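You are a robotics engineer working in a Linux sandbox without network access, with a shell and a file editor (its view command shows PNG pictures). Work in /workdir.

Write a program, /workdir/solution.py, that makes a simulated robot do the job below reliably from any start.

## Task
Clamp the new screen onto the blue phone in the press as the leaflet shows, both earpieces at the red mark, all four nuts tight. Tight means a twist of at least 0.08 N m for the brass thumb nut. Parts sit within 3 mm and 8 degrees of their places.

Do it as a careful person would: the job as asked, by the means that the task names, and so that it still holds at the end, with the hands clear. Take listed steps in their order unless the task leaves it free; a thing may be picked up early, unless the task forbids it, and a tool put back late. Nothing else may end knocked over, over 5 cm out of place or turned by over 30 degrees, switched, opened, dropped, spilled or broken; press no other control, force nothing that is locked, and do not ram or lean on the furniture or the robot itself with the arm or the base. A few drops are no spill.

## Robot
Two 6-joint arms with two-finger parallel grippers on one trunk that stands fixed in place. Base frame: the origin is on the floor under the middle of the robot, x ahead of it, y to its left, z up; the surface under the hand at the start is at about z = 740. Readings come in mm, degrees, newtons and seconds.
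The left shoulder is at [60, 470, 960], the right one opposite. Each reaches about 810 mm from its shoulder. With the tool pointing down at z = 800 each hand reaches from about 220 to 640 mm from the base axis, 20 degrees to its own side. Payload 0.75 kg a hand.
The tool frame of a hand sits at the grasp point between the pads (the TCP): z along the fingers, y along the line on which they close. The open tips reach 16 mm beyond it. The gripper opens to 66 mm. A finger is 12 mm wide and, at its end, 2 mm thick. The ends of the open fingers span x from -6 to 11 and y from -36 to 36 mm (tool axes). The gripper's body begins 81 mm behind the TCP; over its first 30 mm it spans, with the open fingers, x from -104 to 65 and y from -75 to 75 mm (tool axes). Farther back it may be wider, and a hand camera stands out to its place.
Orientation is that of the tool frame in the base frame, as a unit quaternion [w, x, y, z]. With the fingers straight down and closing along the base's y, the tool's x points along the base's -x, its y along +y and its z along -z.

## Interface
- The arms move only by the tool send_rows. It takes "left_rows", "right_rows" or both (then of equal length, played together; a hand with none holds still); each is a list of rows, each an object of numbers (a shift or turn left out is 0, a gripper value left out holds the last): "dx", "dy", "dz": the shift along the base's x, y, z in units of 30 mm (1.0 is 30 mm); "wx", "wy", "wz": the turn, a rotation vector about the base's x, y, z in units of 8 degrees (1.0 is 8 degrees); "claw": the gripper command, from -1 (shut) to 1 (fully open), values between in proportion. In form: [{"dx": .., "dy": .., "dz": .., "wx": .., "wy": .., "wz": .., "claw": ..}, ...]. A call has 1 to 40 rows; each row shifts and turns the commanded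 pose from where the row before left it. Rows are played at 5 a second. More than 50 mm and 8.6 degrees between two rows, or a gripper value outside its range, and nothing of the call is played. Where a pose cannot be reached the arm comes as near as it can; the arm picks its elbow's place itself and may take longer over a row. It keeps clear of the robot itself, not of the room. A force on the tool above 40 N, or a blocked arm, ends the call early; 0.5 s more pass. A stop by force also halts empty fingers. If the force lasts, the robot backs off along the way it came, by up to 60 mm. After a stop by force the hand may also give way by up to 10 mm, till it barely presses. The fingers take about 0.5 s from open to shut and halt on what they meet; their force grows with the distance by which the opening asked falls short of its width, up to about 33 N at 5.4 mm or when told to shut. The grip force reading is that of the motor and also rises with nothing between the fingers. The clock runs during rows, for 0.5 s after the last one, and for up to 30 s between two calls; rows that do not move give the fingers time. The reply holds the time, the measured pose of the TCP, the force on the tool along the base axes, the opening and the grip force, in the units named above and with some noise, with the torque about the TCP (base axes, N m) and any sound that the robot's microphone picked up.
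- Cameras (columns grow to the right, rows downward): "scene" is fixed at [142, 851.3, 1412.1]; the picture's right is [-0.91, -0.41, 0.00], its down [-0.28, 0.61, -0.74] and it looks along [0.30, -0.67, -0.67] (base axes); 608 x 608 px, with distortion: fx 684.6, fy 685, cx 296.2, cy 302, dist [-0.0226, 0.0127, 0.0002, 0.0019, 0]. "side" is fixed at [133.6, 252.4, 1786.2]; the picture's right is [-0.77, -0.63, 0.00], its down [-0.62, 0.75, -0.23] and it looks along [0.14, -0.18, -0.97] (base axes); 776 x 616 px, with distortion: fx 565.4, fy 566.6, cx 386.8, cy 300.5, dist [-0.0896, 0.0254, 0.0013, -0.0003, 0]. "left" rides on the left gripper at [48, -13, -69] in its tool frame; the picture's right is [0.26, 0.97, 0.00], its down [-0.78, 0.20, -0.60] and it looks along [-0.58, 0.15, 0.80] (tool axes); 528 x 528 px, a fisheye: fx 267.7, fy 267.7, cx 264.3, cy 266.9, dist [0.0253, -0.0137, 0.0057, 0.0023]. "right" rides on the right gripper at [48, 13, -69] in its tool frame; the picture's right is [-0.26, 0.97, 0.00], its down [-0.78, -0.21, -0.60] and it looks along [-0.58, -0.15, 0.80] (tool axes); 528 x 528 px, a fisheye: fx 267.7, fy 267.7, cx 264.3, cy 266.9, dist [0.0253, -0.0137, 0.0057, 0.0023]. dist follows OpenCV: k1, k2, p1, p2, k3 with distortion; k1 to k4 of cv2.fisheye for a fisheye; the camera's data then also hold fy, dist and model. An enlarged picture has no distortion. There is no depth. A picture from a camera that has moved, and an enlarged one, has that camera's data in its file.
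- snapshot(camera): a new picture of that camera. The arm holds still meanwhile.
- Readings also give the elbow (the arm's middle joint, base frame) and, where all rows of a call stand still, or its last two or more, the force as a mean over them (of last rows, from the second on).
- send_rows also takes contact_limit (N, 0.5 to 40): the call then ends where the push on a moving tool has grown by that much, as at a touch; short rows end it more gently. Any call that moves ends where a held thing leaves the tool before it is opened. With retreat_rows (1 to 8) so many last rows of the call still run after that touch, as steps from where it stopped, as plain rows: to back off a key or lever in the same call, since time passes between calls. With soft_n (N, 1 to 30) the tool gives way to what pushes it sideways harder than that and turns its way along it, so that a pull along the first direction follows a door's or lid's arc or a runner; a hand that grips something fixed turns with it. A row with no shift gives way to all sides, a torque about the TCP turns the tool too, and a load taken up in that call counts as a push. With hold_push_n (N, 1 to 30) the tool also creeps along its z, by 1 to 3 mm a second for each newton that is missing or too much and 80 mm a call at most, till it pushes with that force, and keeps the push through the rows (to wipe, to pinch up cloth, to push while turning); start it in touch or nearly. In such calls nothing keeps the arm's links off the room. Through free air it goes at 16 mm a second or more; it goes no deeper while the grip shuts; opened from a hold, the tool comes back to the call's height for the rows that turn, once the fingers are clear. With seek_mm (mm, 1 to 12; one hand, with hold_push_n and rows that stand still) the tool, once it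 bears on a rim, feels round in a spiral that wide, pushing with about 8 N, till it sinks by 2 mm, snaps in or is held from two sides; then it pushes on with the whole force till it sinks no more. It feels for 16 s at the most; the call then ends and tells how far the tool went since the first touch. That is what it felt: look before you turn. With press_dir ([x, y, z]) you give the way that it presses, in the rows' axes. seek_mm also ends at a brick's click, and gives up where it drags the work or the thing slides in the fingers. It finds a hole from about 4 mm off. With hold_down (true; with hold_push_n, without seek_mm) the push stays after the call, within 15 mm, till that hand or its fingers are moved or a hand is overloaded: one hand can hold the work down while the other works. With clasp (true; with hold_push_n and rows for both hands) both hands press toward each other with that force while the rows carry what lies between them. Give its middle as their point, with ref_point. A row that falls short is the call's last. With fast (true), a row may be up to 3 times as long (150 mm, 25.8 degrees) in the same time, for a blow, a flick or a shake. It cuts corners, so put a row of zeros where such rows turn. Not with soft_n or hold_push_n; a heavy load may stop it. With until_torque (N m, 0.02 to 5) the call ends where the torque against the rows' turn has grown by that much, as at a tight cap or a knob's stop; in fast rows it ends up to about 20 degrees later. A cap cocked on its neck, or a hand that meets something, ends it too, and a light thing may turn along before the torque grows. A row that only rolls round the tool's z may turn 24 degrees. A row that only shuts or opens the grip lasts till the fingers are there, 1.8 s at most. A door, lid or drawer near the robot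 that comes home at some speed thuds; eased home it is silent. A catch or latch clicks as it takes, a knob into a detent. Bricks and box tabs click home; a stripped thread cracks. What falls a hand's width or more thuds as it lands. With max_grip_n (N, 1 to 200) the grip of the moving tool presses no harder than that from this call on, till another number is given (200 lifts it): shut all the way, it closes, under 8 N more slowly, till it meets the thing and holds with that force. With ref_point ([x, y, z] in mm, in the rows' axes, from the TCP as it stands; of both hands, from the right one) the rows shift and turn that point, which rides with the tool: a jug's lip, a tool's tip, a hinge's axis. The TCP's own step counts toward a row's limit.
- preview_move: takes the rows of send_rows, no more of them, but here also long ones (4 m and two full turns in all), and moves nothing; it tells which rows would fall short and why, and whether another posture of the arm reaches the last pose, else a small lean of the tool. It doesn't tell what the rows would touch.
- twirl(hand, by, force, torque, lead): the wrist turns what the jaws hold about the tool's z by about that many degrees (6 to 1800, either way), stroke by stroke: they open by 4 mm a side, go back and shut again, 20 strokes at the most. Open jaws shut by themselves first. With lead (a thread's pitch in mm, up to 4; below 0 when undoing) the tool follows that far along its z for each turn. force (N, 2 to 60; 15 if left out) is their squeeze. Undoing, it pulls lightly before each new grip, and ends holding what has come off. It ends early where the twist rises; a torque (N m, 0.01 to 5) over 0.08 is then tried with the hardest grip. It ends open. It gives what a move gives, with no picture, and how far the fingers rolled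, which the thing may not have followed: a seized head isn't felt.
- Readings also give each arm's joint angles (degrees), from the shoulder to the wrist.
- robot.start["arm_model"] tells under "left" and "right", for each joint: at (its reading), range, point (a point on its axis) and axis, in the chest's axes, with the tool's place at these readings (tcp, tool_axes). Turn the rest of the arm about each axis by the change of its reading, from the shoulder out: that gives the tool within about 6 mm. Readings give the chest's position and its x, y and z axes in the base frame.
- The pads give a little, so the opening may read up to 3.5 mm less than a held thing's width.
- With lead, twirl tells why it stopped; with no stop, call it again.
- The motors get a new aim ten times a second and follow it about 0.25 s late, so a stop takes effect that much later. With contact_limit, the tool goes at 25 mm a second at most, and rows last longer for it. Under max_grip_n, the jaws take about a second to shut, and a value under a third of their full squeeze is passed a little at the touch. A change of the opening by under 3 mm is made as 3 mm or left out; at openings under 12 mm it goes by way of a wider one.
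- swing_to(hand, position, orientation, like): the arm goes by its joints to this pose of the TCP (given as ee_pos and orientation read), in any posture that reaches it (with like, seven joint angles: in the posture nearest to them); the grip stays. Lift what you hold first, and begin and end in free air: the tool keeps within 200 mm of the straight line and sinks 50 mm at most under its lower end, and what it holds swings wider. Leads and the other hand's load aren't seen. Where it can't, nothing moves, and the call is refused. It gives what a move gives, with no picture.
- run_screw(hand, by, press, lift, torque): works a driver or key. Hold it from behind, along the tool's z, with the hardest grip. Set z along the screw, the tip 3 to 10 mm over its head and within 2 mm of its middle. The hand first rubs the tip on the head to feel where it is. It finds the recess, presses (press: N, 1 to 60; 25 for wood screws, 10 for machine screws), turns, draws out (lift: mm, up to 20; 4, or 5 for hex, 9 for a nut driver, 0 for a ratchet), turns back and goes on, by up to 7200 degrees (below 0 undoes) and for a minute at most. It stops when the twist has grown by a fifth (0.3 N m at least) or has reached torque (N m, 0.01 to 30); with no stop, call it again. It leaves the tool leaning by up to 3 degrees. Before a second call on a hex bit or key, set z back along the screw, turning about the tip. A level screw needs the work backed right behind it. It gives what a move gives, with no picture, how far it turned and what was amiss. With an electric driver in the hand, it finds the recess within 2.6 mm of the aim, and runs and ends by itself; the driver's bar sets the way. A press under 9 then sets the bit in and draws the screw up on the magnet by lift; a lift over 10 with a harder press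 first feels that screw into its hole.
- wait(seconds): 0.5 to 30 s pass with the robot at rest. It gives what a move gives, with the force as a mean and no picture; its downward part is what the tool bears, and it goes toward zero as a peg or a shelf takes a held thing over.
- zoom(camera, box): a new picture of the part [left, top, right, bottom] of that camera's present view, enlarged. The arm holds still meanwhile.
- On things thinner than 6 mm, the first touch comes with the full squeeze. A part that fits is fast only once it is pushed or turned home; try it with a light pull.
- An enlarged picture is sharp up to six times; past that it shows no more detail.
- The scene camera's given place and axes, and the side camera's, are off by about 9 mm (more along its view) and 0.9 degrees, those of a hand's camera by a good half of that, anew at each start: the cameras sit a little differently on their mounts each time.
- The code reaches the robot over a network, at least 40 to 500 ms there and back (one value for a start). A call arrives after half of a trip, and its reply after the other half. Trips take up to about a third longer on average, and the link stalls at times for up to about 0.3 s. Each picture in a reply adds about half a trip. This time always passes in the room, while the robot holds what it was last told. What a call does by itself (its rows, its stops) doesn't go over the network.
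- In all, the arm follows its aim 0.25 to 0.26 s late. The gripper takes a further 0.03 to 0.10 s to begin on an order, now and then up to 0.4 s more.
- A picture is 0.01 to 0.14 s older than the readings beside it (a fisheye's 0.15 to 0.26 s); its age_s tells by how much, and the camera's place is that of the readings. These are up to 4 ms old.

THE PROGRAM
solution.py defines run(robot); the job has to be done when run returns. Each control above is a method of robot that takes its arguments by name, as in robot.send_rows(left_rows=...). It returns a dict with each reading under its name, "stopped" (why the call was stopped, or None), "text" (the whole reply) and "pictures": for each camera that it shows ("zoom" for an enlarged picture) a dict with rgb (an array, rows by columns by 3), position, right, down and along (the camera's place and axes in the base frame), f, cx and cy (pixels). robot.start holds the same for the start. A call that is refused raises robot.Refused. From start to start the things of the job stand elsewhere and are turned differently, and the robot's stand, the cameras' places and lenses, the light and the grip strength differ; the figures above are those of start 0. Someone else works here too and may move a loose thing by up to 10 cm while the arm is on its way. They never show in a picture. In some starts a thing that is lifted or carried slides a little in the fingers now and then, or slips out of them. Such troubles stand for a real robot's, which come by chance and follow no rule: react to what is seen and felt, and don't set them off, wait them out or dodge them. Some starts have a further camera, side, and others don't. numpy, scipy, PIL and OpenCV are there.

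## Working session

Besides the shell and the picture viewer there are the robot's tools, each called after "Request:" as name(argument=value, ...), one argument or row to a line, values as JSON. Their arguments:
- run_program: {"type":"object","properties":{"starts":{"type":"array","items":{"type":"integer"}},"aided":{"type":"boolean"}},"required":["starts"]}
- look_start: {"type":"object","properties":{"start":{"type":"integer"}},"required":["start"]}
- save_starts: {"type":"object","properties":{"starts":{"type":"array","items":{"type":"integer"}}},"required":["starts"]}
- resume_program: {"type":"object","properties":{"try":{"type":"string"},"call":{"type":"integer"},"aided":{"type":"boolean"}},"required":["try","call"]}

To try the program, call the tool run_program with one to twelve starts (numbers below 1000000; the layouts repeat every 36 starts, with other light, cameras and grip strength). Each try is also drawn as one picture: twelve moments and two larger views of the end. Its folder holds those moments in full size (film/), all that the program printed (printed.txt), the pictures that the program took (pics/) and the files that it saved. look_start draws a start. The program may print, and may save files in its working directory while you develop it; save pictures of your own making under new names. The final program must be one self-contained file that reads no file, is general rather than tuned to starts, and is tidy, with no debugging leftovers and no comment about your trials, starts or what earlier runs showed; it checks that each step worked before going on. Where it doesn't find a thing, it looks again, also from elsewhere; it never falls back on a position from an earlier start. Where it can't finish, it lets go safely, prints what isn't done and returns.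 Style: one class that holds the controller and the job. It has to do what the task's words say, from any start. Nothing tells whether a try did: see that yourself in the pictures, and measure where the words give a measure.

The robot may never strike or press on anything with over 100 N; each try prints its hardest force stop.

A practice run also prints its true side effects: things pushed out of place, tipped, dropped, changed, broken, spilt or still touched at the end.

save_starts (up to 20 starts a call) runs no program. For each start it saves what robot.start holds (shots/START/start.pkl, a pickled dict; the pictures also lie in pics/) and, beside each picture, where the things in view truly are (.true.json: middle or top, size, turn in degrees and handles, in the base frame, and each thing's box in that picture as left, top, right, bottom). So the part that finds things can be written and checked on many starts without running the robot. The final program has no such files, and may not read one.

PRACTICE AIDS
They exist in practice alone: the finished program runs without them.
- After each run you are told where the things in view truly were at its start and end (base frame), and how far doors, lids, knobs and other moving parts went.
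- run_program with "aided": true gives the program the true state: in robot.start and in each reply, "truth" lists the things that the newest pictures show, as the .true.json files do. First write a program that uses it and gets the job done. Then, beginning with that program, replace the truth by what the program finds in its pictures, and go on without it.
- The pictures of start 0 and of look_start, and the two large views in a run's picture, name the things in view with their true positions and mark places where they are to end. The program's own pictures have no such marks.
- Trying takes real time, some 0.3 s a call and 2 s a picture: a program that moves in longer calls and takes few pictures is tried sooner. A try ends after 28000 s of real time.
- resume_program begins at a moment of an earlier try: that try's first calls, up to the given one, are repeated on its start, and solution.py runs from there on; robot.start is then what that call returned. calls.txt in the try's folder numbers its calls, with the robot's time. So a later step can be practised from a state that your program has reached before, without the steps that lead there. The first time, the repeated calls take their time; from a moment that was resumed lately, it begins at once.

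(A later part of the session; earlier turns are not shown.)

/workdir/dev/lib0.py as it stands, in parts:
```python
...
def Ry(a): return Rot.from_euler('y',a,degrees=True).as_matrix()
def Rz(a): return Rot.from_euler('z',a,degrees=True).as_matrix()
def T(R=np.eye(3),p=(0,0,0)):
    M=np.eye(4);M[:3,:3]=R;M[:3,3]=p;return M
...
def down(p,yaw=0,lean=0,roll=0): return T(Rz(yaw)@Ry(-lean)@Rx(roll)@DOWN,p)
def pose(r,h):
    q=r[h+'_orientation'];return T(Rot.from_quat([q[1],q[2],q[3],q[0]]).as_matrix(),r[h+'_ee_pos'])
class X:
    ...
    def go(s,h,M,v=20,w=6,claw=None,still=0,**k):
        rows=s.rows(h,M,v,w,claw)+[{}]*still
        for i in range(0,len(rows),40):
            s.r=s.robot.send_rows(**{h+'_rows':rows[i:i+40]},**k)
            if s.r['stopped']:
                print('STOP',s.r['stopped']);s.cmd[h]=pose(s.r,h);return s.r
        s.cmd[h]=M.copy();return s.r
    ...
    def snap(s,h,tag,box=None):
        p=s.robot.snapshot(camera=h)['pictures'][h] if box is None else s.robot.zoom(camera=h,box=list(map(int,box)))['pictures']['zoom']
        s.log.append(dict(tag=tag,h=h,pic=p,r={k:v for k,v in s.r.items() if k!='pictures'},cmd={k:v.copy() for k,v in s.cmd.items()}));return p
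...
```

```bash
cd /workdir; cat >> dev/lib0.py <<'E'

SIDE={'left':-1,'right':1}
SH={'left':np.array([60,470,960.]),'right':np.array([60,-470,960.])}
LO=np.array([-175,-104,2,-175,-105,-175.]);HI=np.array([175,70,178,175,126,175.])
def _rz(a):
    c,s=np.cos(np.radians(a)),np.sin(np.radians(a));return np.array([[c,-s,0],[s,c,0],[0,0,1]])
def _ry(a):
    c,s=np.cos(np.radians(a)),np.sin(np.radians(a));return np.array([[c,0,s],[0,1,0],[-s,0,c]])
L1=np.array([59.55,0,300]);L2=300.;L3=199.8
def chain(h,q):
    s=SIDE[h];R0=_rz(s*q[0]);R1=R0@_ry(q[1]);e=SH[h]+R1@L1;R2=R1@_ry(q[2]);w=e+R2[:,2]*L2
    R3=R2@_rz(s*q[3]);R4=R3@_ry(q[4]);R5=R4@_rz(s*q[5]);p=w+R5[:,2]*L3
    ax=np.array([s*R0[:,2],R0[:,1],R0[:,1],s*R2[:,2],R3[:,1],s*R4[:,2]]);pt=np.array([SH[h],SH[h],e,w,w,w])
    return T(R5,p),ax,pt
def fk(h,q): return chain(h,q)[0]
def jac(h,q):
    M,ax,pt=chain(h,q);return np.vstack([np.cross(ax,M[:3,3]-pt).T,ax.T])
def ik(h,M,near=0):
    s=SIDE[h];w=M[:3,3]-M[:3,2]*L3-SH[h];psi=np.degrees(np.arctan2(w[1],w[0]));r=np.hypot(w[0],w[1]);d=np.hypot(r,w[2]);a=np.linalg.norm(L1)
    if d>a+L2-0.5: return None
    off=np.degrees(np.arctan2(L1[0],L1[2]))
    q1=np.degrees(np.arctan2(r,w[2])-np.arccos((a*a+d*d-L2*L2)/(2*a*d)))-off
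    q2=180-np.degrees(np.arccos((a*a+L2*L2-d*d)/(2*a*L2)))+off
    R=(_rz(psi)@_ry(q1+q2)).T@M[:3,:3]
    q4=np.degrees(np.arccos(np.clip(R[2,2],-1,1)));q3=np.degrees(np.arctan2(R[1,2],R[0,2]));q5=np.degrees(np.arctan2(R[2,1],-R[2,0]))
    return np.array([s*psi,q1,q2,s*q3,q4,s*q5])
def qread(r,h): return np.array(r[h+'_joint angles'])[[0,1,3,4,5,6]]
class Y(X):
    def __init__(s,robot):
        super().__init__(robot);s.q={h:ik(h,s.cmd[h]) for h in SH};s.mv=[]
    def goq(s,h,q,v=25,w=7,still=2,n=None,**k):
        assert (q>LO).all() and (q<HI).all(),q
        q0=s.q[h];m=n or 1
        while True:
            Ms=[fk(h,q0+(q-q0)*i/m) for i in range(m+1)]
            D=np.array([np.r_[b[:3,3]-a[:3,3],Rot.from_matrix(b[:3,:3]@a[:3,:3].T).as_rotvec(degrees=True)] for a,b in zip(Ms,Ms[1:])])
            if np.linalg.norm(D[:,:3],axis=1).max()<=v and np.linalg.norm(D[:,3:],axis=1).max()<=w: break
            m+=1
        rows=[dict(zip(('dx','dy','dz','wx','wy','wz'),map(float,d/[30,30,30,8,8,8]))) for d in D]+[{}]*still
        for i in range(0,len(rows),40):
            s.r=s.robot.send_rows(**{h+'_rows':rows[i:i+40]},**k)
            if s.r['stopped']:
                print('STOP',s.r['stopped']);s.cmd[h]=pose(s.r,h);s.q[h]=ik(h,s.cmd[h]);return s.r
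        s.q[h]=q.copy();s.cmd[h]=fk(h,q)
        s.mv.append(dict(h=h,q0=q0,q=q.copy(),r={k:v for k,v in s.r.items() if k!='pictures'}))
        return s.r
    def to(s,h,M,**k): return s.goq(h,ik(h,M),**k)
    def line(s,h,M,**k):
        r=s.go(h,M,**k);s.q[h]=ik(h,s.cmd[h]);return r
    def save(s): pickle.dump(s.log,open('log.pkl','wb'));pickle.dump(s.mv,open('mv.pkl','wb'))
E
cat > /tmp/k.py <<'E'
import sys; sys.path.insert(0,'/workdir/dev')
from lib0 import *
np.set_printoptions(precision=2,suppress=True,linewidth=200)
L=pickle.load(open('runs/004_start0/log.pkl','rb'))
for e in L[::3]:
    h=e['h'];M=pose(e['r'],h);q=qread(e['r'],h);F=fk(h,q)
    print(h,F[:3,3]-M[:3,3],Rot.from_matrix(F[:3,:3]@M[:3,:3].T).as_rotvec(degrees=True),ik(h,M)-q)
    p=e['pic'];C=T(np.array([p['right'],p['down'],p['along']]).T,p['position']);D=np.linalg.inv(M)@C;print('   ',D[:3,3],D[:3,2]*100,D[:3,0]*100)
E
python3 /tmp/k.py | head -44
```

```text
left [-0.11 -0.01  0.18] [-0.06  0.08 -0.03] [ 0.05  0.    0.03 -0.1  -0.08  0.12]
    [ 47.93 -11.65 -68.73] [-57.51  15.23  80.38] [25.6  96.67 -0.  ]
left [ 0.05  0.24 -0.16] [0.06 0.02 0.01] [ 0.02 -0.03 -0.    0.05 -0.02 -0.01]
    [ 47.87 -11.95 -68.63] [-57.53  15.38  80.34] [25.73 96.63 -0.09]
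left [ 0.33 -0.04 -0.06] [ 0.04 -0.03  0.01] [-0.01 -0.05  0.05  0.05  0.02 -0.03]
    [ 47.74 -11.91 -68.86] [-57.6   15.33  80.3 ] [25.73 96.64  0.01]
left [-0.15  0.03 -0.08] [0.   0.11 0.04] [ 0.03 -0.04  0.03 -0.06 -0.09  0.  ]
    [ 47.59 -11.79 -68.9 ] [-57.5   15.37  80.36] [25.79 96.62 -0.02]
left [-0.21 -0.25  0.23] [-0.03  0.    0.02] [-0.03  0.03 -0.   -0.03 -0.01 -0.03]
    [ 47.99 -11.87 -68.94] [-57.59  15.34  80.29] [25.68 96.65 -0.05]
left [-0.25 -0.05  0.27] [-0.02  0.04  0.02] [-0.01  0.04 -0.01 -0.04 -0.05 -0.  ]
    [ 47.69 -11.86 -69.25] [-57.51  15.35  80.35] [25.73 96.64 -0.04]
left [0.2  0.07 0.06] [0.04 0.01 0.03] [ 0.02 -0.03  0.07  0.02 -0.07 -0.02]
    [ 48.7  -12.65 -69.1 ] [-57.64  15.12  80.3 ] [25.6  96.67  0.17]
left [-0.3  -0.63  0.12] [-0.01  0.01 -0.05] [-0.08 -0.03  0.08 -0.04 -0.05  0.01]
    [ 48.09 -11.9  -68.95] [-57.56  15.36  80.32] [25.63 96.66 -0.13]
left [ 0.08 -0.22  0.14] [-0.06 -0.05 -0.09] [-0.    0.02 -0.01 -0.04  0.06  0.11]
    [ 47.27 -13.27 -68.88] [-57.72  15.51  80.18] [25.68 96.65 -0.2 ]
left [ 0.49  0.26 -0.02] [-0.02 -0.08 -0.05] [ 0.07 -0.01  0.01  0.01  0.08  0.11]
    [ 47.29 -13.48 -68.9 ] [-57.83  15.32  80.13] [25.57 96.67 -0.03]
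left [ 0.42 -0.04  0.23] [-0.03 -0.14 -0.02] [ 0.01  0.04 -0.02  0.06  0.12 -0.02]
    [ 46.84 -13.53 -68.91] [-57.75  15.42  80.18] [25.77 96.63 -0.02]
left [-0.04  0.27 -0.26] [-0.04  0.01 -0.08] [ 0.07 -0.02 -0.07  0.31  0.14 -0.2 ]
    [ 46.84 -11.67 -68.94] [-57.58  15.29  80.32] [25.52 96.69 -0.11]
left [-0.26 -0.15 -0.41] [ 0.07  0.1  -0.08] [-0.04 -0.08  0.05  0.04 -0.08  0.01]
    [ 47.75 -12.03 -69.1 ] [-57.58  15.32  80.31] [25.52 96.68 -0.16]
left [-0.38  0.16 -0.49] [ 0.05  0.18 -0.14] [-0.   -0.1   0.05  0.04 -0.15  0.12]
    [ 47.92 -11.89 -69.08] [-57.5   15.26  80.38] [25.45 96.7  -0.15]
left [-0.18 -0.35 -0.05] [-0.01  0.01 -0.05] [-0.04  0.01 -0.03 -0.02  0.01  0.02]
    [ 47.08 -12.4  -69.24] [-57.69  15.44  80.2 ] [25.7  96.64 -0.12]
left [ 0.18 -0.05  0.21] [-0.03  0.   -0.05] [ 0.02  0.01  0.03 -0.04 -0.04  0.09]
    [ 48.09 -11.57 -69.08] [-57.52  15.25  80.37] [25.55 96.68 -0.07]
right [ 0.07 -0.61 -0.08] [0.04 0.09 0.02] [ 0.09  0.06 -0.14 -0.11  0.05  0.15]
    [ 47.64  11.6  -70.08] [-57.51 -15.18  80.39] [-25.61  96.66  -0.07]
right [-0.12  0.24 -0.08] [0.03 0.06 0.11] [-0.   -0.02  0.03 -0.09 -0.03  0.16]
    [ 47.43  11.85 -70.4 ] [-57.58 -15.14  80.35] [-25.54  96.68  -0.09]
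right [ 0.05 -0.28  0.05] [-0.02  0.01 -0.01] [ 0.02  0.03 -0.04  0.01 -0.    0.01]
    [ 47.59  11.99 -70.08] [-57.58 -15.32  80.32] [-25.7   96.64   0.02]
right [ 0.44 -0.35 -0.03] [-0.01  0.11  0.03] [ 0.09 -0.06  0.11 -0.11 -0.11  0.17]
    [ 47.42  11.99 -70.19] [-57.42 -15.3   80.43] [-25.64  96.66   0.1 ]
```

```bash
cd /workdir; cat > solution.py <<'E'
import sys; sys.path.insert(0,'/workdir/dev')
from lib0 import *
def run(robot):
    x=Y(robot);rng=np.random.default_rng(1)
    tr=robot.start['truth'];tr=tr['things'] if isinstance(tr,dict) else tr
    pickle.dump(tr,open('truth.pkl','wb'))
    P=np.array([t['centre'] for t in tr if t['name']=='screen press'][0]);P[2]=752
    x.to('right',down([300,-400,1000]))
    for h in ('left','right'):
        s=-SIDE[h];n=0
        x.to(h,down([P[0]-90,P[1]+s*70,920]))
        while n<26:
            yaw=rng.uniform(-180,180) if n%2 else rng.uniform(-60,60)
            d=rng.uniform(-30,110);z=rng.uniform(850,930)
            p=P+Rz(yaw)@[-d,rng.uniform(-60,60),0];p[2]=z
            M=T(Rz(rng.uniform(-180,180))@Ry(rng.uniform(0,18)));a=Rot.from_matrix(M[:3,:3]).apply([0,0,1]);ax=np.cross([0,0,1],a)
            M=down(p,yaw);M[:3,:3]=Rot.from_rotvec(ax).as_matrix()@M[:3,:3]
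            q=ik(h,M)
            if q is None or (q<LO+4).any() or (q>HI-2).any() or q[2]<30 or p[0]>P[0]+30:continue
            qm=(q+x.q[h])/2
            if fk(h,qm)[2,3]<850: continue
            x.goq(h,q,still=3);x.snap(h,f'{h}{n}');n+=1
        # dead band
        for M in (down([400,s*60,880]),down([330,s*300,880])):
            x.to(h,M);q0=x.q[h].copy()
            for j in range(6):
                for d in (2,1.8,1.6,1.4,1.2,1.0,0.8,0.6,0,-2,0):
                    q=q0.copy();q[j]+=d*(1 if j<3 else 2);x.goq(h,q,still=0)
            for i in range(10): x.goq(h,q0,still=0)
        x.to(h,down([300,s*400,1000]))
    x.save()
E
```

```text
(no output)
```

Request:
run_program(
  starts=[10,12],
  aided=true,
)

```text
start 10: the program ran to its end; ended at 500 s after 417 calls; force stops 0; side effects: none; picture: runs/005_start10/film.png
truly, at the start (base frame, mm): screen press middle [419.0, 52.0, 772.0], turned -88.0 degrees; orange corner stop middle [289.0, 162.0, 752.0], turned 157.0 degrees; orange corner stop middle [376.0, 216.0, 752.0], turned -177.0 degrees; orange corner stop middle [270.0, 41.0, 752.0], turned -91.0 degrees; orange corner stop middle [383.0, 357.0, 752.0], turned -140.0 degrees; green rubber pad middle [511.0, 357.0, 754.0], turned -92.0 degrees; open blue phone middle [508.0, 271.0, 757.0], turned -92.0 degrees; white screen bezel middle [504.0, 185.0, 754.0], turned -92.0 degrees; new phone screen middle [520.0, -105.0, 754.0], turned -87.0 degrees; yellow rubber pad middle [525.0, -191.0, 756.0], turned -87.0 degrees; pressure plate middle [530.0, -277.0, 758.0], turned -87.0 degrees; red clamp bar middle [263.0, -114.0, 745.0], turned -93.0 degrees; red clamp bar middle [364.0, -326.0, 745.0], turned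 11.0 degrees; brass thumb nut middle [280.0, -16.0, 747.0], turned -24.0 degrees; brass thumb nut middle [330.0, -60.0, 747.0], turned -145.0 degrees; brass thumb nut middle [328.0, -147.0, 747.0], turned 61.0 degrees
truly, at the end (base frame, mm): screen press middle [419.0, 52.0, 772.0], turned -88.0 degrees; orange corner stop middle [289.0, 162.0, 752.0], turned 157.0 degrees; orange corner stop middle [376.0, 216.0, 752.0], turned -177.0 degrees; orange corner stop middle [270.0, 41.0, 752.0], turned -91.0 degrees; orange corner stop middle [383.0, 357.0, 752.0], turned -140.0 degrees; green rubber pad middle [511.0, 357.0, 754.0], turned -92.0 degrees; open blue phone middle [508.0, 271.0, 757.0], turned -92.0 degrees; white screen bezel middle [504.0, 185.0, 754.0], turned -92.0 degrees; new phone screen middle [520.0, -105.0, 754.0], turned -87.0 degrees; yellow rubber pad middle [525.0, -191.0, 756.0], turned -87.0 degrees; pressure plate middle [530.0, -277.0, 758.0], turned -87.0 degrees; red clamp bar middle [263.0, -114.0, 745.0], turned -93.0 degrees; red clamp bar middle [364.0, -326.0, 745.0], turned 11.0 degrees; brass thumb nut middle [280.0, -16.0, 747.0], turned -24.0 degrees; brass thumb nut middle [330.0, -60.0, 747.0], turned -145.0 degrees; brass thumb nut middle [328.0, -147.0, 747.0], turned 61.0 degrees

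start 12: the program ran to its end; ended at 596 s after 417 calls; force stops 0; side effects: none; picture: runs/005_start12/film.png
truly, at the start (base frame, mm): screen press middle [433.0, 15.0, 772.0], turned -89.0 degrees; orange corner stop middle [347.0, 196.0, 752.0], turned -33.0 degrees; orange corner stop middle [293.0, 139.0, 752.0], turned 161.0 degrees; orange corner stop middle [305.0, -87.0, 752.0], turned -150.0 degrees; orange corner stop middle [283.0, 372.0, 752.0], turned 159.0 degrees; green rubber pad middle [467.0, 329.0, 754.0], turned -80.0 degrees; open blue phone middle [482.0, 244.0, 757.0], turned -80.0 degrees; white screen bezel middle [496.0, 159.0, 754.0], turned -80.0 degrees; new phone screen middle [462.0, -161.0, 754.0], turned -75.0 degrees; yellow rubber pad middle [484.0, -244.0, 756.0], turned -75.0 degrees; pressure plate middle [506.0, -327.0, 758.0], turned -75.0 degrees; red clamp bar middle [282.0, 28.0, 745.0], turned 82.0 degrees; red clamp bar middle [290.0, -276.0, 745.0], turned 84.0 degrees; brass thumb nut middle [300.0, -173.0, 747.0], turned 70.0 degrees; brass thumb nut middle [215.0, -119.0, 747.0], turned -137.0 degrees; brass thumb nut middle [339.0, -303.0, 747.0], turned 37.0 degrees
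truly, at the end (base frame, mm): screen press middle [433.0, 15.0, 772.0], turned -89.0 degrees; orange corner stop middle [347.0, 196.0, 752.0], turned -33.0 degrees; orange corner stop middle [293.0, 139.0, 752.0], turned 161.0 degrees; orange corner stop middle [305.0, -87.0, 752.0], turned -150.0 degrees; orange corner stop middle [283.0, 372.0, 752.0], turned 159.0 degrees; green rubber pad middle [467.0, 329.0, 754.0], turned -80.0 degrees; open blue phone middle [482.0, 244.0, 757.0], turned -80.0 degrees; white screen bezel middle [496.0, 159.0, 754.0], turned -80.0 degrees; new phone screen middle [462.0, -161.0, 754.0], turned -75.0 degrees; yellow rubber pad middle [484.0, -244.0, 756.0], turned -75.0 degrees; pressure plate middle [506.0, -327.0, 758.0], turned -75.0 degrees; red clamp bar middle [282.0, 28.0, 745.0], turned 82.0 degrees; red clamp bar middle [290.0, -276.0, 745.0], turned 84.0 degrees; brass thumb nut middle [300.0, -173.0, 747.0], turned 70.0 degrees; brass thumb nut middle [215.0, -119.0, 747.0], turned -137.0 degrees; brass thumb nut middle [339.0, -303.0, 747.0], turned 37.0 degrees
```

```bash
cd /workdir; cat > /tmp/k.py <<'E'
import sys; sys.path.insert(0,'/workdir/dev')
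from lib0 import *
np.set_printoptions(precision=2,suppress=True,linewidth=220)
import PIL
for run in ('005_start10','005_start12'):
  mv=pickle.load(open(f'runs/{run}/mv.pkl','rb'))
  for h in ('left','right'):
    m=[e for e in mv if e['h']==h]
    if h=='right':m=m[1:]
    print(run,h)
    for e in m[1:(27 if run.endswith('10') and h=='left' else 5)]:
        q=qread(e['r'],h);J=jac(h,q);J[:3]/=1000;tau=J.T@np.r_[e['r'][h+'_force'],e['r'][h+'_moment']]
        print(np.sign(e['q']-e['q0']),e['q']-q,tau,q)
    for b in (28,28+77):
      for j in range(6):
        print(j,np.array([ik(h,pose(e['r'],h))[j]-m[b-1]['q'][j] for e in m[b+11*j:b+11*j+11]]))
      print(np.array([e['r'][h+'_ee_pos'] for e in m[b+66:b+76]]).T-fk(h,m[b-1]['q'])[:3,3:])
E
python3 /tmp/k.py; tail -3 runs/005_start1*/calls.txt
```

```text
005_start10 left
[ 1.  1. -1. -1.  1.  1.] [ 0.22  0.9  -1.4  -0.33  0.54  0.25] [-0.43  0.81  3.74 -0.17  2.42 -0.03] [55.7 29.2 87.  -1.3 71.2 57.7]
[-1. -1. -1. -1. -1. -1.] [ 0.1   0.19 -0.14 -1.51 -1.19  0.89] [-0.    1.14  3.6   0.33  2.12  0.08] [50.9 29.3 84.1 -6.2 69.1 -8.2]
[-1.  1. -1.  1.  1.  1.] [-0.07  0.67 -1.46 -0.22  0.47  0.3 ] [ 0.94  1.54  4.68 -0.4   3.51 -0.15] [40.1 41.4 59.2 16.4 82.7 39.3]
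[-1. -1.  1. -1. -1. -1.] [-0.28 -2.06  2.88  0.48 -3.5  -1.08] [-0.46 -1.72 -3.49  0.35 -2.22  0.11] [  37.1   41.4   62.2   15.1   80.2 -131.6]
[ 1.  1. -1. -1.  1.  1.] [ 0.34  0.83 -1.97 -0.2   0.86  0.08] [ 0.26  2.8   5.06 -0.23  4.45 -0.1 ] [ 45.8  52.5  34.8  10.7 101.5  58.7]
[-1. -1.  1. -1. -1.  1.] [-0.79 -2.57  2.22  1.28 -2.25 -0.03] [ 0.44 -1.42 -4.57  0.19 -4.33 -0.11] [ 45.5  49.5  42.1  -1.3  96.7 164. ]
[-1. -1.  1.  1. -1. -1.] [ 0.14 -0.85  0.11 -1.06 -0.93  0.45] [ 0.05 -0.42 -4.17  0.3  -2.91  0.06] [43.2 32.2 79.4  9.3 69.1 -7.4]
[ 1.  1. -1. -1.  1. -1.] [ 0.16 -1.49  2.44  0.24 -3.75  0.15] [-0.2   1.22  3.6   0.27  2.9  -0.01] [  48.3   48.    52.3   -8.7   93.2 -132.2]
[-1.  1. -1.  1. -1.  1.] [-0.23 -0.28 -2.22  0.13  1.06  0.37] [-0.13  0.38 -2.35 -0.14 -2.38 -0.15] [45.9 46.9 54.2  7.9 78.3 67.7]
[ 1.  1. -1. -1.  1.  1.] [-0.07  2.36 -4.83  0.45  2.33  0.53] [ 0.44  2.76  5.06  0.06  4.29 -0.12] [57.1 51.8 37.   3.7 96.5 88.1]
[-1. -1.  1.  1. -1.  1.] [-0.41 -0.83 -0.55  1.13 -0.1  -0.13] [-1.21 -1.   -5.17  0.04 -4.57 -0.09] [ 52.7  44.6  52.6  15.2  85.3 107.5]
[ 1.  1. -1. -1.  1.  1.] [-0.03  0.95 -1.97  0.87  0.17 -0.2 ] [-0.32  2.61  5.48  0.03  4.51 -0.13] [ 53.5  53.5  43.3  -2.7  85.6 122.1]
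[-1. -1.  1.  1. -1. -1.] [ 0.03 -0.24 -0.85 -0.45  0.55  0.31] [ 0.01  0.29 -3.77  0.07 -2.86  0.08] [53.2 30.8 82.8  3.  68.2 52.7]
[-1. -1. -1.  1.  1. -1.] [ 0.4  -1.44  1.15 -0.8  -2.91  0.38] [-0.08  1.98  2.48 -0.26  0.94  0.09] [ 36.3  30.8  75.6   7.9  77.2 -73.2]
[ 1.  1. -1. -1. -1.  1.] [ 0.54  1.47 -1.72 -0.8   0.86  1.11] [-0.46 -1.87 -0.78 -0.18  0.26 -0.08] [52.8 35.5 77.  -3.1 63.2 39.6]
[ 1.  1. -1. -1.  1.  1.] [-0.22  0.15 -0.36  1.41 -1.39 -0.48] [-0.83  2.    4.86 -0.03  3.27 -0.11] [ 57.4  42.4  62.3  -6.5  74.5 148.4]
[-1. -1.  1.  1. -1. -1.] [-0.62 -0.62 -0.78  1.34  0.11 -1.19] [-0.35 -0.73 -4.42 -0.02 -3.19  0.1 ] [ 49.6  33.3  70.9   3.   66.6 108.7]
[ 1.  1.  1. -1.  1. -1.] [ 0.37  0.93 -0.67 -1.23 -0.43  0.76] [ 0.17 -1.1  -0.12  0.21  0.34  0.14] [49.5 35.8 76.5  1.8 76.4 -0.5]
[-1. -1. -1.  1. -1.  1.] [ 0.24  0.65 -2.   -1.33 -0.02  1.35] [ 0.4   1.57  4.   -0.22  2.7  -0.14] [48.8 35.9 69.8  6.5 66.   1.3]
[ 1.  1. -1. -1.  1. -1.] [ 0.42 -2.83  5.28 -0.07 -4.95  1.11] [-1.46  2.02  3.6  -0.04  3.49  0.09] [  55.2   56.3   30.4  -15.6  102.2 -114.4]
[-1. -1.  1.  1. -1.  1.] [ 0.48 -0.63 -0.79 -1.18  0.05  1.23] [-0.15 -0.48 -4.63 -0.2  -3.45 -0.13] [47.1 38.4 72.4 -0.2 72.6  5.3]
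[ 1.  1. -1. -1.  1. -1.] [ 0.66 -1.36  2.24 -0.53 -3.63  0.2 ] [-0.72  2.85  5.26 -0.07  4.29  0.12] [ 47.6  55.2  40.1  -2.4  91.2 -89.2]
[-1. -1.  1.  1.  1.  1.] [ 0.25 -0.48 -1.58 -0.79  0.71  0.72] [ 0.17 -1.87 -5.65  0.04 -4.85 -0.14] [46.5 47.3 47.2  1.4 86.9 20.6]
[ 1. -1.  1. -1. -1.  1.] [ 0.59 -0.42 -0.99 -1.    0.41  1.13] [-0.93 -0.04 -4.02 -0.35 -2.98 -0.1 ] [53.8 34.5 79.  -0.4 66.8 28.4]
[-1.  1. -1.  1.  1. -1.] [ 0.45  0.7  -1.62 -1.14  0.18  0.56] [0.56 1.62 4.35 0.2  2.72 0.14] [44.8 35.5 70.9  1.  74.7 10.7]
[ 1. -1.  1.  1. -1.  1.] [-0.17  0.1   0.91  1.63 -2.02 -0.66] [-0.41 -1.85 -1.56 -0.3  -0.36 -0.15] [ 53.6  35.8  75.1   2.3  65.2 169.9]
0 [ 1.66  1.7   1.71  1.46  1.19  1.15  0.86  0.6  -0.18 -2.24 -0.51]
1 [ 0.65  0.74  0.74  0.65  0.7   0.7   0.59  0.6   0.52 -1.81 -1.34]
2 [3.2  3.23 3.42 3.34 2.91 2.96 3.01 2.8  2.53 0.41 1.9 ]
3 [ 3.97  4.12  3.3   3.13  2.96  2.19  2.19  1.39  0.29 -3.27 -0.17]
4 [ 2.8   2.95  2.25  2.34  1.73  1.37  0.75  0.59 -0.84 -4.91 -1.09]
5 [ 3.62  3.63  3.48  3.08  2.92  2.08  1.9   1.15 -0.09 -3.92 -0.5 ]
[[-1.9 -1.9 -1.9 -2.  -2.  -2.  -2.1 -2.1 -2.1 -2.1]
 [ 5.2  5.2  5.2  5.2  5.2  5.2  5.2  5.1  5.1  5.1]
 [-3.  -3.  -3.1 -3.1 -3.1 -3.1 -3.2 -3.2 -3.2 -3.2]]
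0 [ 1.07  1.2   1.2   1.2   1.1   0.89  0.52  0.53 -0.32 -2.38 -0.88]
1 [-0.1   0.04  0.06  0.08  0.06  0.04  0.06  0.08 -0.49 -2.5  -1.79]
2 [ 2.17  2.22  2.23  2.21  2.2   1.87  1.81  1.76  0.99 -0.78  0.19]
3 [ 4.47  4.47  4.48  3.34  3.17  3.05  2.35  2.11  1.03 -2.86  0.55]
4 [ 4.34  4.16  4.06  3.56  3.38  2.54  2.36  2.23  0.83 -3.34 -0.02]
5 [ 2.55  2.58  2.61  2.49  1.42  1.03  1.03  0.93 -0.7  -4.52 -1.31]
[[-2.8 -2.9 -2.9 -2.9 -3.  -3.  -3.  -3.  -3.2 -3.2]
 [ 3.   3.   3.   3.1  3.1  3.1  3.1  3.1  3.5  3.5]
 [ 4.9  4.9  4.9  4.8  4.8  4.8  4.8  4.8  4.4  4.4]]
005_start10 right
[-1.  1. -1.  1.  1. -1.] [-0.13  0.86 -2.42 -0.52  0.92 -0.17] [0.41 2.55 5.33 0.06 4.35 0.1 ] [50.9 53.5 43.3  2.  84.6 -0.4]
[ 1. -1.  1. -1. -1. -1.] [ 0.81 -1.25 -0.28 -1.52 -0.04  1.27] [-0.29  0.21 -3.93 -0.08 -3.16  0.14] [51.1 41.6 68.6 -8.1 56.6 -6.4]
[ 1.  1. -1.  1.  1.  1.] [ 0.15  0.76 -2.3   0.21  1.    0.56] [-0.69  2.79  5.37 -0.29  4.12 -0.13] [64.7 50.5 45.6 -2.2 82.2 47. ]
[-1. -1. -1.  1.  1.  1.] [-0.69 -0.06 -1.15  1.27  0.17 -0.08] [ 0.02  0.05  0.12 -0.08  0.11 -0.14] [ 55.6  51.3  40.   -2.   88.5 103.3]
0 [ 1.89  1.89  1.9   1.93  1.77  1.43  1.29  1.19  0.35 -1.84 -0.14]
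1 [ 0.87  0.93  0.84  0.83  1.01  0.9   0.96  0.81  0.8  -1.12 -0.68]
2 [ 2.5   2.54  2.6   2.58  2.52  2.68  2.68  2.47  1.94 -0.35  1.22]
3 [ 3.3   3.47  2.97  2.47  1.98  1.98  1.3   0.94 -0.04 -4.07 -0.57]
4 [ 2.85  3.03  2.69  2.25  1.64  1.21  1.23  0.59 -0.08 -4.45 -0.88]
5 [ 3.86  3.86  3.74  3.17  3.06  2.47  2.31  1.86  0.68 -3.39 -0.02]
[[-2.6 -2.6 -2.6 -2.6 -2.5 -2.5 -2.5 -2.5 -2.5 -2.5]
 [-4.1 -4.  -3.9 -3.9 -3.8 -3.8 -3.8 -3.7 -3.7 -3.6]
 [-4.4 -4.4 -4.3 -4.3 -4.2 -4.2 -4.2 -4.2 -4.1 -4.1]]
0 [ 1.57  1.56  1.58  1.58  1.57  1.45  1.29  1.15  0.51 -1.61 -0.53]
1 [ 0.36  0.41  0.36  0.37  0.38  0.35  0.42  0.34 -0.5  -2.35 -1.49]
2 [ 2.18  2.18  2.25  2.25  2.27  2.28  1.78  1.78  1.29 -0.85  0.34]
3 [ 3.73  3.93  3.35  2.67  2.67  2.14  1.58  1.58  0.3  -3.44 -0.03]
4 [ 3.97  3.72  3.61  3.17  2.63  2.47  2.15  1.6   0.39 -3.58 -0.18]
5 [ 3.65  3.65  3.4   3.41  2.84  2.43  2.41  1.83  0.59 -3.78 -0.25]
[[-2.8 -2.8 -2.8 -2.8 -2.8 -2.8 -2.8 -2.8 -2.8 -2.8]
 [-1.6 -1.6 -1.6 -1.5 -1.5 -1.5 -1.5 -1.4 -1.4 -1.4]
 [ 3.   3.   3.   3.   3.   3.   3.   3.   3.   3. ]]
005_start12 left
[ 1.  1. -1. -1.  1.  1.] [ 0.15  1.58 -2.3  -0.05  1.08  0.37] [-0.03  0.9   3.86  0.08  2.54 -0.1 ] [56.8 35.7 75.1 -1.4 76.3 58.4]
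[-1. -1. -1. -1. -1. -1.] [ 0.39  0.91 -0.86 -1.82 -0.87  0.99] [-0.03  0.78  3.83  0.27  2.85  0.14] [52.  35.8 72.1 -5.6 74.4 -7.7]
[-1.  1. -1.  1.  1.  1.] [ 0.05  1.61 -2.75 -0.25  1.21  0.43] [ 1.22  2.44  4.69 -0.31  4.   -0.12] [41.9 51.5 39.8 16.4 90.7 43.7]
[-1. -1.  1. -1. -1. -1.] [-0.31 -3.68  4.83  0.37 -5.07 -1.3 ] [-0.32 -0.05 -2.82  0.29 -3.16  0.09] [  39.3   51.7   44.2   14.9   88.3 -127.3]
0 [ 1.9   1.96  1.88  1.75  1.38  1.21  1.04  0.77  0.22 -1.96 -0.01]
1 [ 0.43  0.65  0.75  0.72  0.69  0.71  0.71  0.79  0.26 -1.48 -1.55]
2 [ 3.44  3.43  3.01  2.86  2.68  2.26  2.22  2.28  2.11 -0.45  0.88]
3 [ 3.55  3.65  3.65  3.05  2.72  2.05  1.65  1.65  0.35 -3.72 -0.29]
4 [ 3.82  3.3   3.    2.94  1.76  1.76  0.88  0.94 -0.37 -4.42 -0.57]
5 [ 3.53  3.53  3.6   3.6   3.03  2.28  2.18  1.63  0.65 -3.89 -0.58]
[[-1.9 -1.9 -1.9 -1.9 -1.9 -1.9 -1.9 -1.9 -1.9 -1.9]
 [ 2.5  2.5  2.5  2.5  2.5  2.6  2.6  2.6  2.6  2.6]
 [ 1.8  1.8  1.8  1.7  1.7  1.7  1.6  1.6  1.6  1.6]]
0 [ 1.7   1.72  1.61  1.41  1.21  1.18  0.9   0.59  0.16 -1.91 -0.33]
1 [-0.05 -0.05 -0.02 -0.06 -0.01 -0.05 -0.32 -0.35 -0.98 -3.08 -2.4 ]
2 [ 1.62  1.77  1.91  1.87  1.78  1.6   1.48  1.43  0.88 -1.3  -0.02]
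3 [ 4.05  4.24  4.18  3.48  3.48  2.88  2.31  2.31  1.07 -2.76  0.26]
4 [ 4.83  4.99  4.55  4.09  3.62  2.89  2.85  2.27  1.25 -3.03  0.73]
5 [ 3.36  3.44  3.44  2.23  2.23  1.62  1.51  0.91 -0.25 -4.76 -1.18]
[[-1.8 -1.8 -1.8 -1.9 -1.9 -1.9 -2.  -2.  -2.  -2. ]
 [ 1.1  1.1  1.2  1.2  1.2  1.3  1.3  1.3  1.4  1.4]
 [ 8.7  8.7  8.6  8.5  8.5  8.4  8.4  8.4  8.3  8.3]]
005_start12 right
[ 1.  1. -1. -1. -1. -1.] [ 0.45  1.   -2.23 -0.69  0.72 -0.1 ] [-1.62  1.69  4.44  0.18  3.41  0.15] [ 56.1  45.9  56.6 -16.4  74.3  22.9]
[-1.  1. -1.  1.  1. -1.] [ 0.12  0.28 -1.54 -1.1   0.29  0.24] [0.74 0.99 2.76 0.08 2.28 0.11] [ 51.3  47.2  51.4   9.2  77.8 -15.5]
[ 1. -1.  1. -1. -1.  1.] [-0.07 -0.88 -1.2   0.87  0.39 -0.4 ] [-0.02  0.83 -1.48  0.02 -1.84 -0.09] [52.4 45.3 54.8  4.8 76.5 80.4]
[ 1.  1. -1. -1.  1. -1.] [ 0.8   0.15 -1.17 -1.31 -0.02  0.46] [-0.18  0.72  1.41  0.02  1.02  0.12] [ 55.6  45.2  54.5  -2.5  82.6 -21.3]
0 [ 2.05  2.09  2.03  1.75  1.64  1.31  1.12  0.98  0.32 -1.74  0.19]
1 [ 0.7   0.85  1.08  1.04  1.13  1.04  1.11  1.    0.85 -0.99 -0.86]
2 [3.21 3.2  2.98 2.92 2.97 2.82 2.66 2.39 1.83 0.52 1.73]
3 [ 3.34  3.35  2.96  2.96  2.23  1.74  1.21  1.21 -0.15 -4.1  -0.74]
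4 [ 2.86  2.57  2.07  1.71  1.16  0.73  0.72  0.56 -0.69 -4.71 -1.53]
5 [ 4.19  3.91  3.79  3.64  2.99  2.99  2.18  1.71  0.42 -3.11  0.14]
[[-3.6 -3.6 -3.5 -3.5 -3.4 -3.4 -3.4 -3.4 -3.5 -3.5]
 [-3.9 -3.9 -3.8 -3.7 -3.7 -3.6 -3.6 -3.5 -3.5 -3.4]
 [-5.5 -5.4 -5.4 -5.3 -5.2 -5.2 -5.1 -5.1 -4.8 -4.8]]
0 [ 1.71  1.69  1.72  1.7   1.41  1.26  1.25  0.91  0.29 -1.98 -0.22]
1 [ 0.45  0.57  0.49  0.5   0.5   0.54  0.56  0.16 -0.26 -2.21 -1.34]
2 [ 2.71  2.75  2.7   2.71  2.68  2.33  2.3   2.06  1.31 -0.75  0.4 ]
3 [ 3.86  3.79  3.62  3.    2.95  2.25  1.62  1.62  0.4  -3.37 -0.11]
4 [ 3.73  3.92  3.19  3.19  2.45  1.6   1.6   1.27  0.17 -3.5  -0.23]
5 [ 3.57  3.55  3.49  3.28  2.39  1.85  1.62  0.81  0.12 -4.43 -0.62]
[[-3.4 -3.4 -3.4 -3.4 -3.4 -3.4 -3.4 -3.4 -3.4 -3.4]
 [-2.1 -2.2 -2.2 -2.2 -2.2 -2.2 -2.2 -2.2 -2.2 -2.2]
 [ 2.1  2.1  2.1  2.1  2.1  2.1  2.1  2.1  2.2  2.2]]tail: option used in invalid context -- 3
```

```bash
cd /workdir; cat > /tmp/k.py <<'E'
import sys; sys.path.insert(0,'/workdir/dev')
from lib0 import *
np.set_printoptions(precision=1,suppress=True,linewidth=220,sign=' ',floatmode='fixed')
for run in ('005_start10','005_start12'):
  mv=pickle.load(open(f'runs/{run}/mv.pkl','rb'))
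  for h in ('left','right'):
    m=[e for e in mv if e['h']==h]
    if h=='right':m=m[1:]
    print(run,h);A=[];B=[]
    for e in m[0:28]:
        C=fk(h,e['q']);M=pose(e['r'],h);d=M[:3,3]-C[:3,3];w=Rot.from_matrix(M[:3,:3]@C[:3,:3].T).as_rotvec(degrees=True)
        Rh=Rz(SIDE[h]*e['q'][0])
        F=np.array(e['r'][h+'_force']);Mo=np.array(e['r'][h+'_moment'])
        if run.endswith('10') and h=='left':print('q5 %5.0f'%e['q'][5],'q2 %3.0f'%e['q'][2],'head',d@Rh,w@Rh,'tool',d@C[:3,:3],w@C[:3,:3],'F',F@Rh,Mo@Rh*10)
        A.append(np.c_[np.eye(3),C[:3,:3],Rh]);B.append(d)
    A=np.vstack(A);B=np.concatenate(B);x=np.linalg.solve(A.T@A+0.05*np.eye(9),A.T@B);print(x,B.std(),(A@x-B).std())
E
python3 /tmp/k.py
```

```text
005_start10 left
q5    52 q2  90 head [-0.8 -1.7  5.6] [-0.1 -0.8 -0.2] tool [ 1.9 -0.4 -5.6] [ 0.7 -0.3  0.2] F [ 2.4 -1.3  3.7] [ 1.1  1.1  0.5]
q5    58 q2  86 head [-4.9  0.7  1.1] [-0.3 -0.1  0.1] tool [ 2.1  4.6 -0.4] [ 0.2  0.2 -0.1] F [-11.8   0.9   0.9] [-0.0  0.5 -0.3]
q5    -7 q2  84 head [-5.3 -3.6  0.0] [-1.3  1.2  0.1] tool [ 4.6 -4.4 -0.4] [ 1.5  1.0  0.1] F [-11.1  -0.7  -0.6] [-0.8 -0.9  0.8]
q5    40 q2  58 head [-3.9 -1.3 -1.1] [-0.1  0.2 -0.2] tool [ 3.5  1.9  1.6] [-0.1  0.2  0.2] F [-18.3   0.4  -1.1] [ 0.6 -1.6 -1.1]
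q5  -133 q2  65 head [-1.8 -1.5 -4.6] [ 0.2  2.8 -0.1] tool [-1.3 -1.2  4.9] [ 2.3 -1.6 -0.6] F [11.9 -0.5  1.8] [-0.2  1.4  0.8]
q5    59 q2  33 head [-2.1  2.6 -1.0] [-0.2  0.2  0.4] tool [-1.3  3.2  0.8] [ 0.1  0.3 -0.4] F [-23.8   1.1  -3.5] [-0.9 -1.6 -0.6]
q5   164 q2  44 head [ -1.8  -2.5 -12.3] [ 1.4  2.6 -0.7] tool [  0.1   2.6  12.5] [ 0.7 -2.9  0.5] F [21.4 -0.7  0.2] [-1.1 -1.0 -1.0]
q5    -7 q2  80 head [-3.2 -2.1 -6.3] [-1.0  1.6  0.1] tool [ 3.3 -1.5  6.5] [ 1.1  1.5 -0.3] F [15.5 -1.1 -1.5] [ 0.5  1.8  0.3]
q5  -132 q2  55 head [-4.5  2.0  0.3] [ 0.3  2.8  0.5] tool [-1.6 -4.6  0.9] [ 2.3 -1.8 -0.2] F [-14.9  -0.5   0.2] [-0.9 -0.1  0.1]
q5    68 q2  52 head [ -6.3  -1.8 -14.2] [ 0.2  1.3 -0.5] tool [  2.3   6.5  14.1] [-1.3  0.3  0.3] F [12.7 -0.1 -2.6] [ 1.2  1.4 -1.7]
q5    89 q2  32 head [-5.6  1.2 -2.1] [ 0.5  0.1 -0.4] tool [-1.2  5.4  2.5] [-0.2 -0.5  0.3] F [-22.7  -0.1  -3.1] [-0.8 -1.8 -1.0]
q5   107 q2  52 head [ -3.6  -0.6 -11.1] [ 1.1  1.4 -0.3] tool [-3.5  2.4 10.9] [-1.0 -1.6 -0.1] F [23.5  0.0 -0.5] [ 0.4  1.1 -1.2]
q5   122 q2  41 head [-5.7  2.6 -0.3] [ 1.0  0.9  0.1] tool [-5.2  3.4  0.5] [-0.2 -1.3 -0.1] F [-23.1   0.4  -0.5] [-1.0 -0.9 -1.3]
q5    53 q2  82 head [-3.0 -1.2 -6.1] [-0.3  0.5 -0.2] tool [ 2.5  1.7  6.2] [-0.2  0.6  0.1] F [15.0 -0.5 -3.2] [ 0.8  1.6  0.7]
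q5   -73 q2  77 head [-5.6  0.4 -5.6] [-1.0  3.1 -0.1] tool [ 2.9 -4.9  5.5] [ 3.2  0.1 -0.3] F [-5.5  0.2 -3.7] [ 1.0 -1.0  1.0]
q5    41 q2  75 head [-3.7  2.2  4.8] [-0.7 -0.6 -0.2] tool [ 1.0  4.1 -4.8] [ 1.0 -0.0  0.1] F [-0.9  1.0  4.1] [-0.7  1.5 -0.8]
q5   148 q2  62 head [-6.0  3.0 -0.5] [ 1.4  1.5  0.1] tool [-6.6  0.9  0.5] [ 0.3 -2.1  0.1] F [-17.1   1.2  -1.0] [-1.0 -1.4 -1.3]
q5   108 q2  70 head [ -4.0  -0.9 -10.1] [ 1.1  1.4  0.4] tool [-1.7  5.5  9.3] [-0.9 -1.6 -0.3] F [16.9 -0.0  0.0] [ 0.6  1.6  1.0]
q5     0 q2  76 head [-3.4 -0.9  5.0] [-1.2  0.1  0.2] tool [ 4.1 -0.9 -4.4] [ 1.2  0.1 -0.0] F [-2.0 -0.7  2.5] [-0.2 -1.3  1.5]
q5     3 q2  68 head [-8.5 -1.8 -4.6] [-1.0  1.1 -0.7] tool [ 9.3 -0.7  3.2] [ 1.0  1.2  0.4] F [-12.8  -0.1  -1.0] [ 1.0  1.4 -1.4]
q5  -113 q2  36 head [-3.8  2.8 -0.3] [-0.3  2.7  0.7] tool [ 1.0 -4.4  1.4] [ 2.5 -1.4  0.1] F [-18.1   0.6  -1.9] [-0.6 -0.4  0.9]
q5     7 q2  72 head [-5.3  0.1 -9.6] [-1.2  1.3 -0.3] tool [ 5.0  0.4  9.8] [ 1.0  1.4  0.4] F [17.9  0.7 -2.6] [ 0.4  1.4 -1.3]
q5   -89 q2  42 head [-6.0  3.9 -1.5] [-0.6  2.7  0.7] tool [ 3.9 -5.9  2.1] [ 2.8 -0.6 -0.5] F [-22.5   0.5  -1.2] [-0.4 -1.5  1.2]
q5    21 q2  46 head [ -4.1  -0.9 -13.0] [-0.8  1.5 -0.5] tool [  4.0   0.8  13.0] [ 0.2  1.7  0.5] F [24.8 -0.2  0.7] [ 0.1  1.0 -1.4]
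q5    30 q2  78 head [-5.0  1.4 -8.5] [-1.0  1.0 -0.1] tool [ 3.9  3.6  8.5] [ 0.3  1.3  0.2] F [15.5  2.3 -3.0] [-0.9  1.3 -1.0]
q5    11 q2  69 head [-6.5 -0.0 -1.0] [-1.1  0.7  0.2] tool [ 6.3  1.2  1.0] [ 0.9  0.9 -0.2] F [-14.5  -1.4  -1.4] [ 0.7 -1.7  1.4]
q5   169 q2  76 head [-2.3  3.8  4.7] [ 1.5  1.1  0.0] tool [-2.4 -3.1 -5.1] [ 1.3 -1.4  0.0] F [ 2.3  1.1  3.4] [ 0.9  1.3 -1.5]
q5    50 q2  63 head [-6.6 -1.9 -0.5] [-0.4  0.3  0.2] tool [ 5.7  3.9  0.5] [ 0.0  0.5 -0.2] F [-17.0  -0.5  -0.9] [-0.7 -1.3  1.7]
[  7.6  -3.0  -2.2   0.9  -0.7  -1.1 -11.6  -3.2  -2.2] 4.699843106105273 3.4821476420628326
005_start10 right
[  4.1   7.0  -5.2  -0.7  -0.4  -1.2 -12.1  -0.3  -5.2] 4.956377261365516 3.575796637366304
005_start12 left
[  6.5  -3.2  -0.3  -0.0  -0.2   0.8 -10.3  -2.7  -0.3] 4.041509450970319 3.2493418756296863
005_start12 right
[ 1.2  3.0 -3.0  0.0 -0.5  1.0 -7.0  0.3 -3.0] 3.779334362949656 3.221767728901317
```

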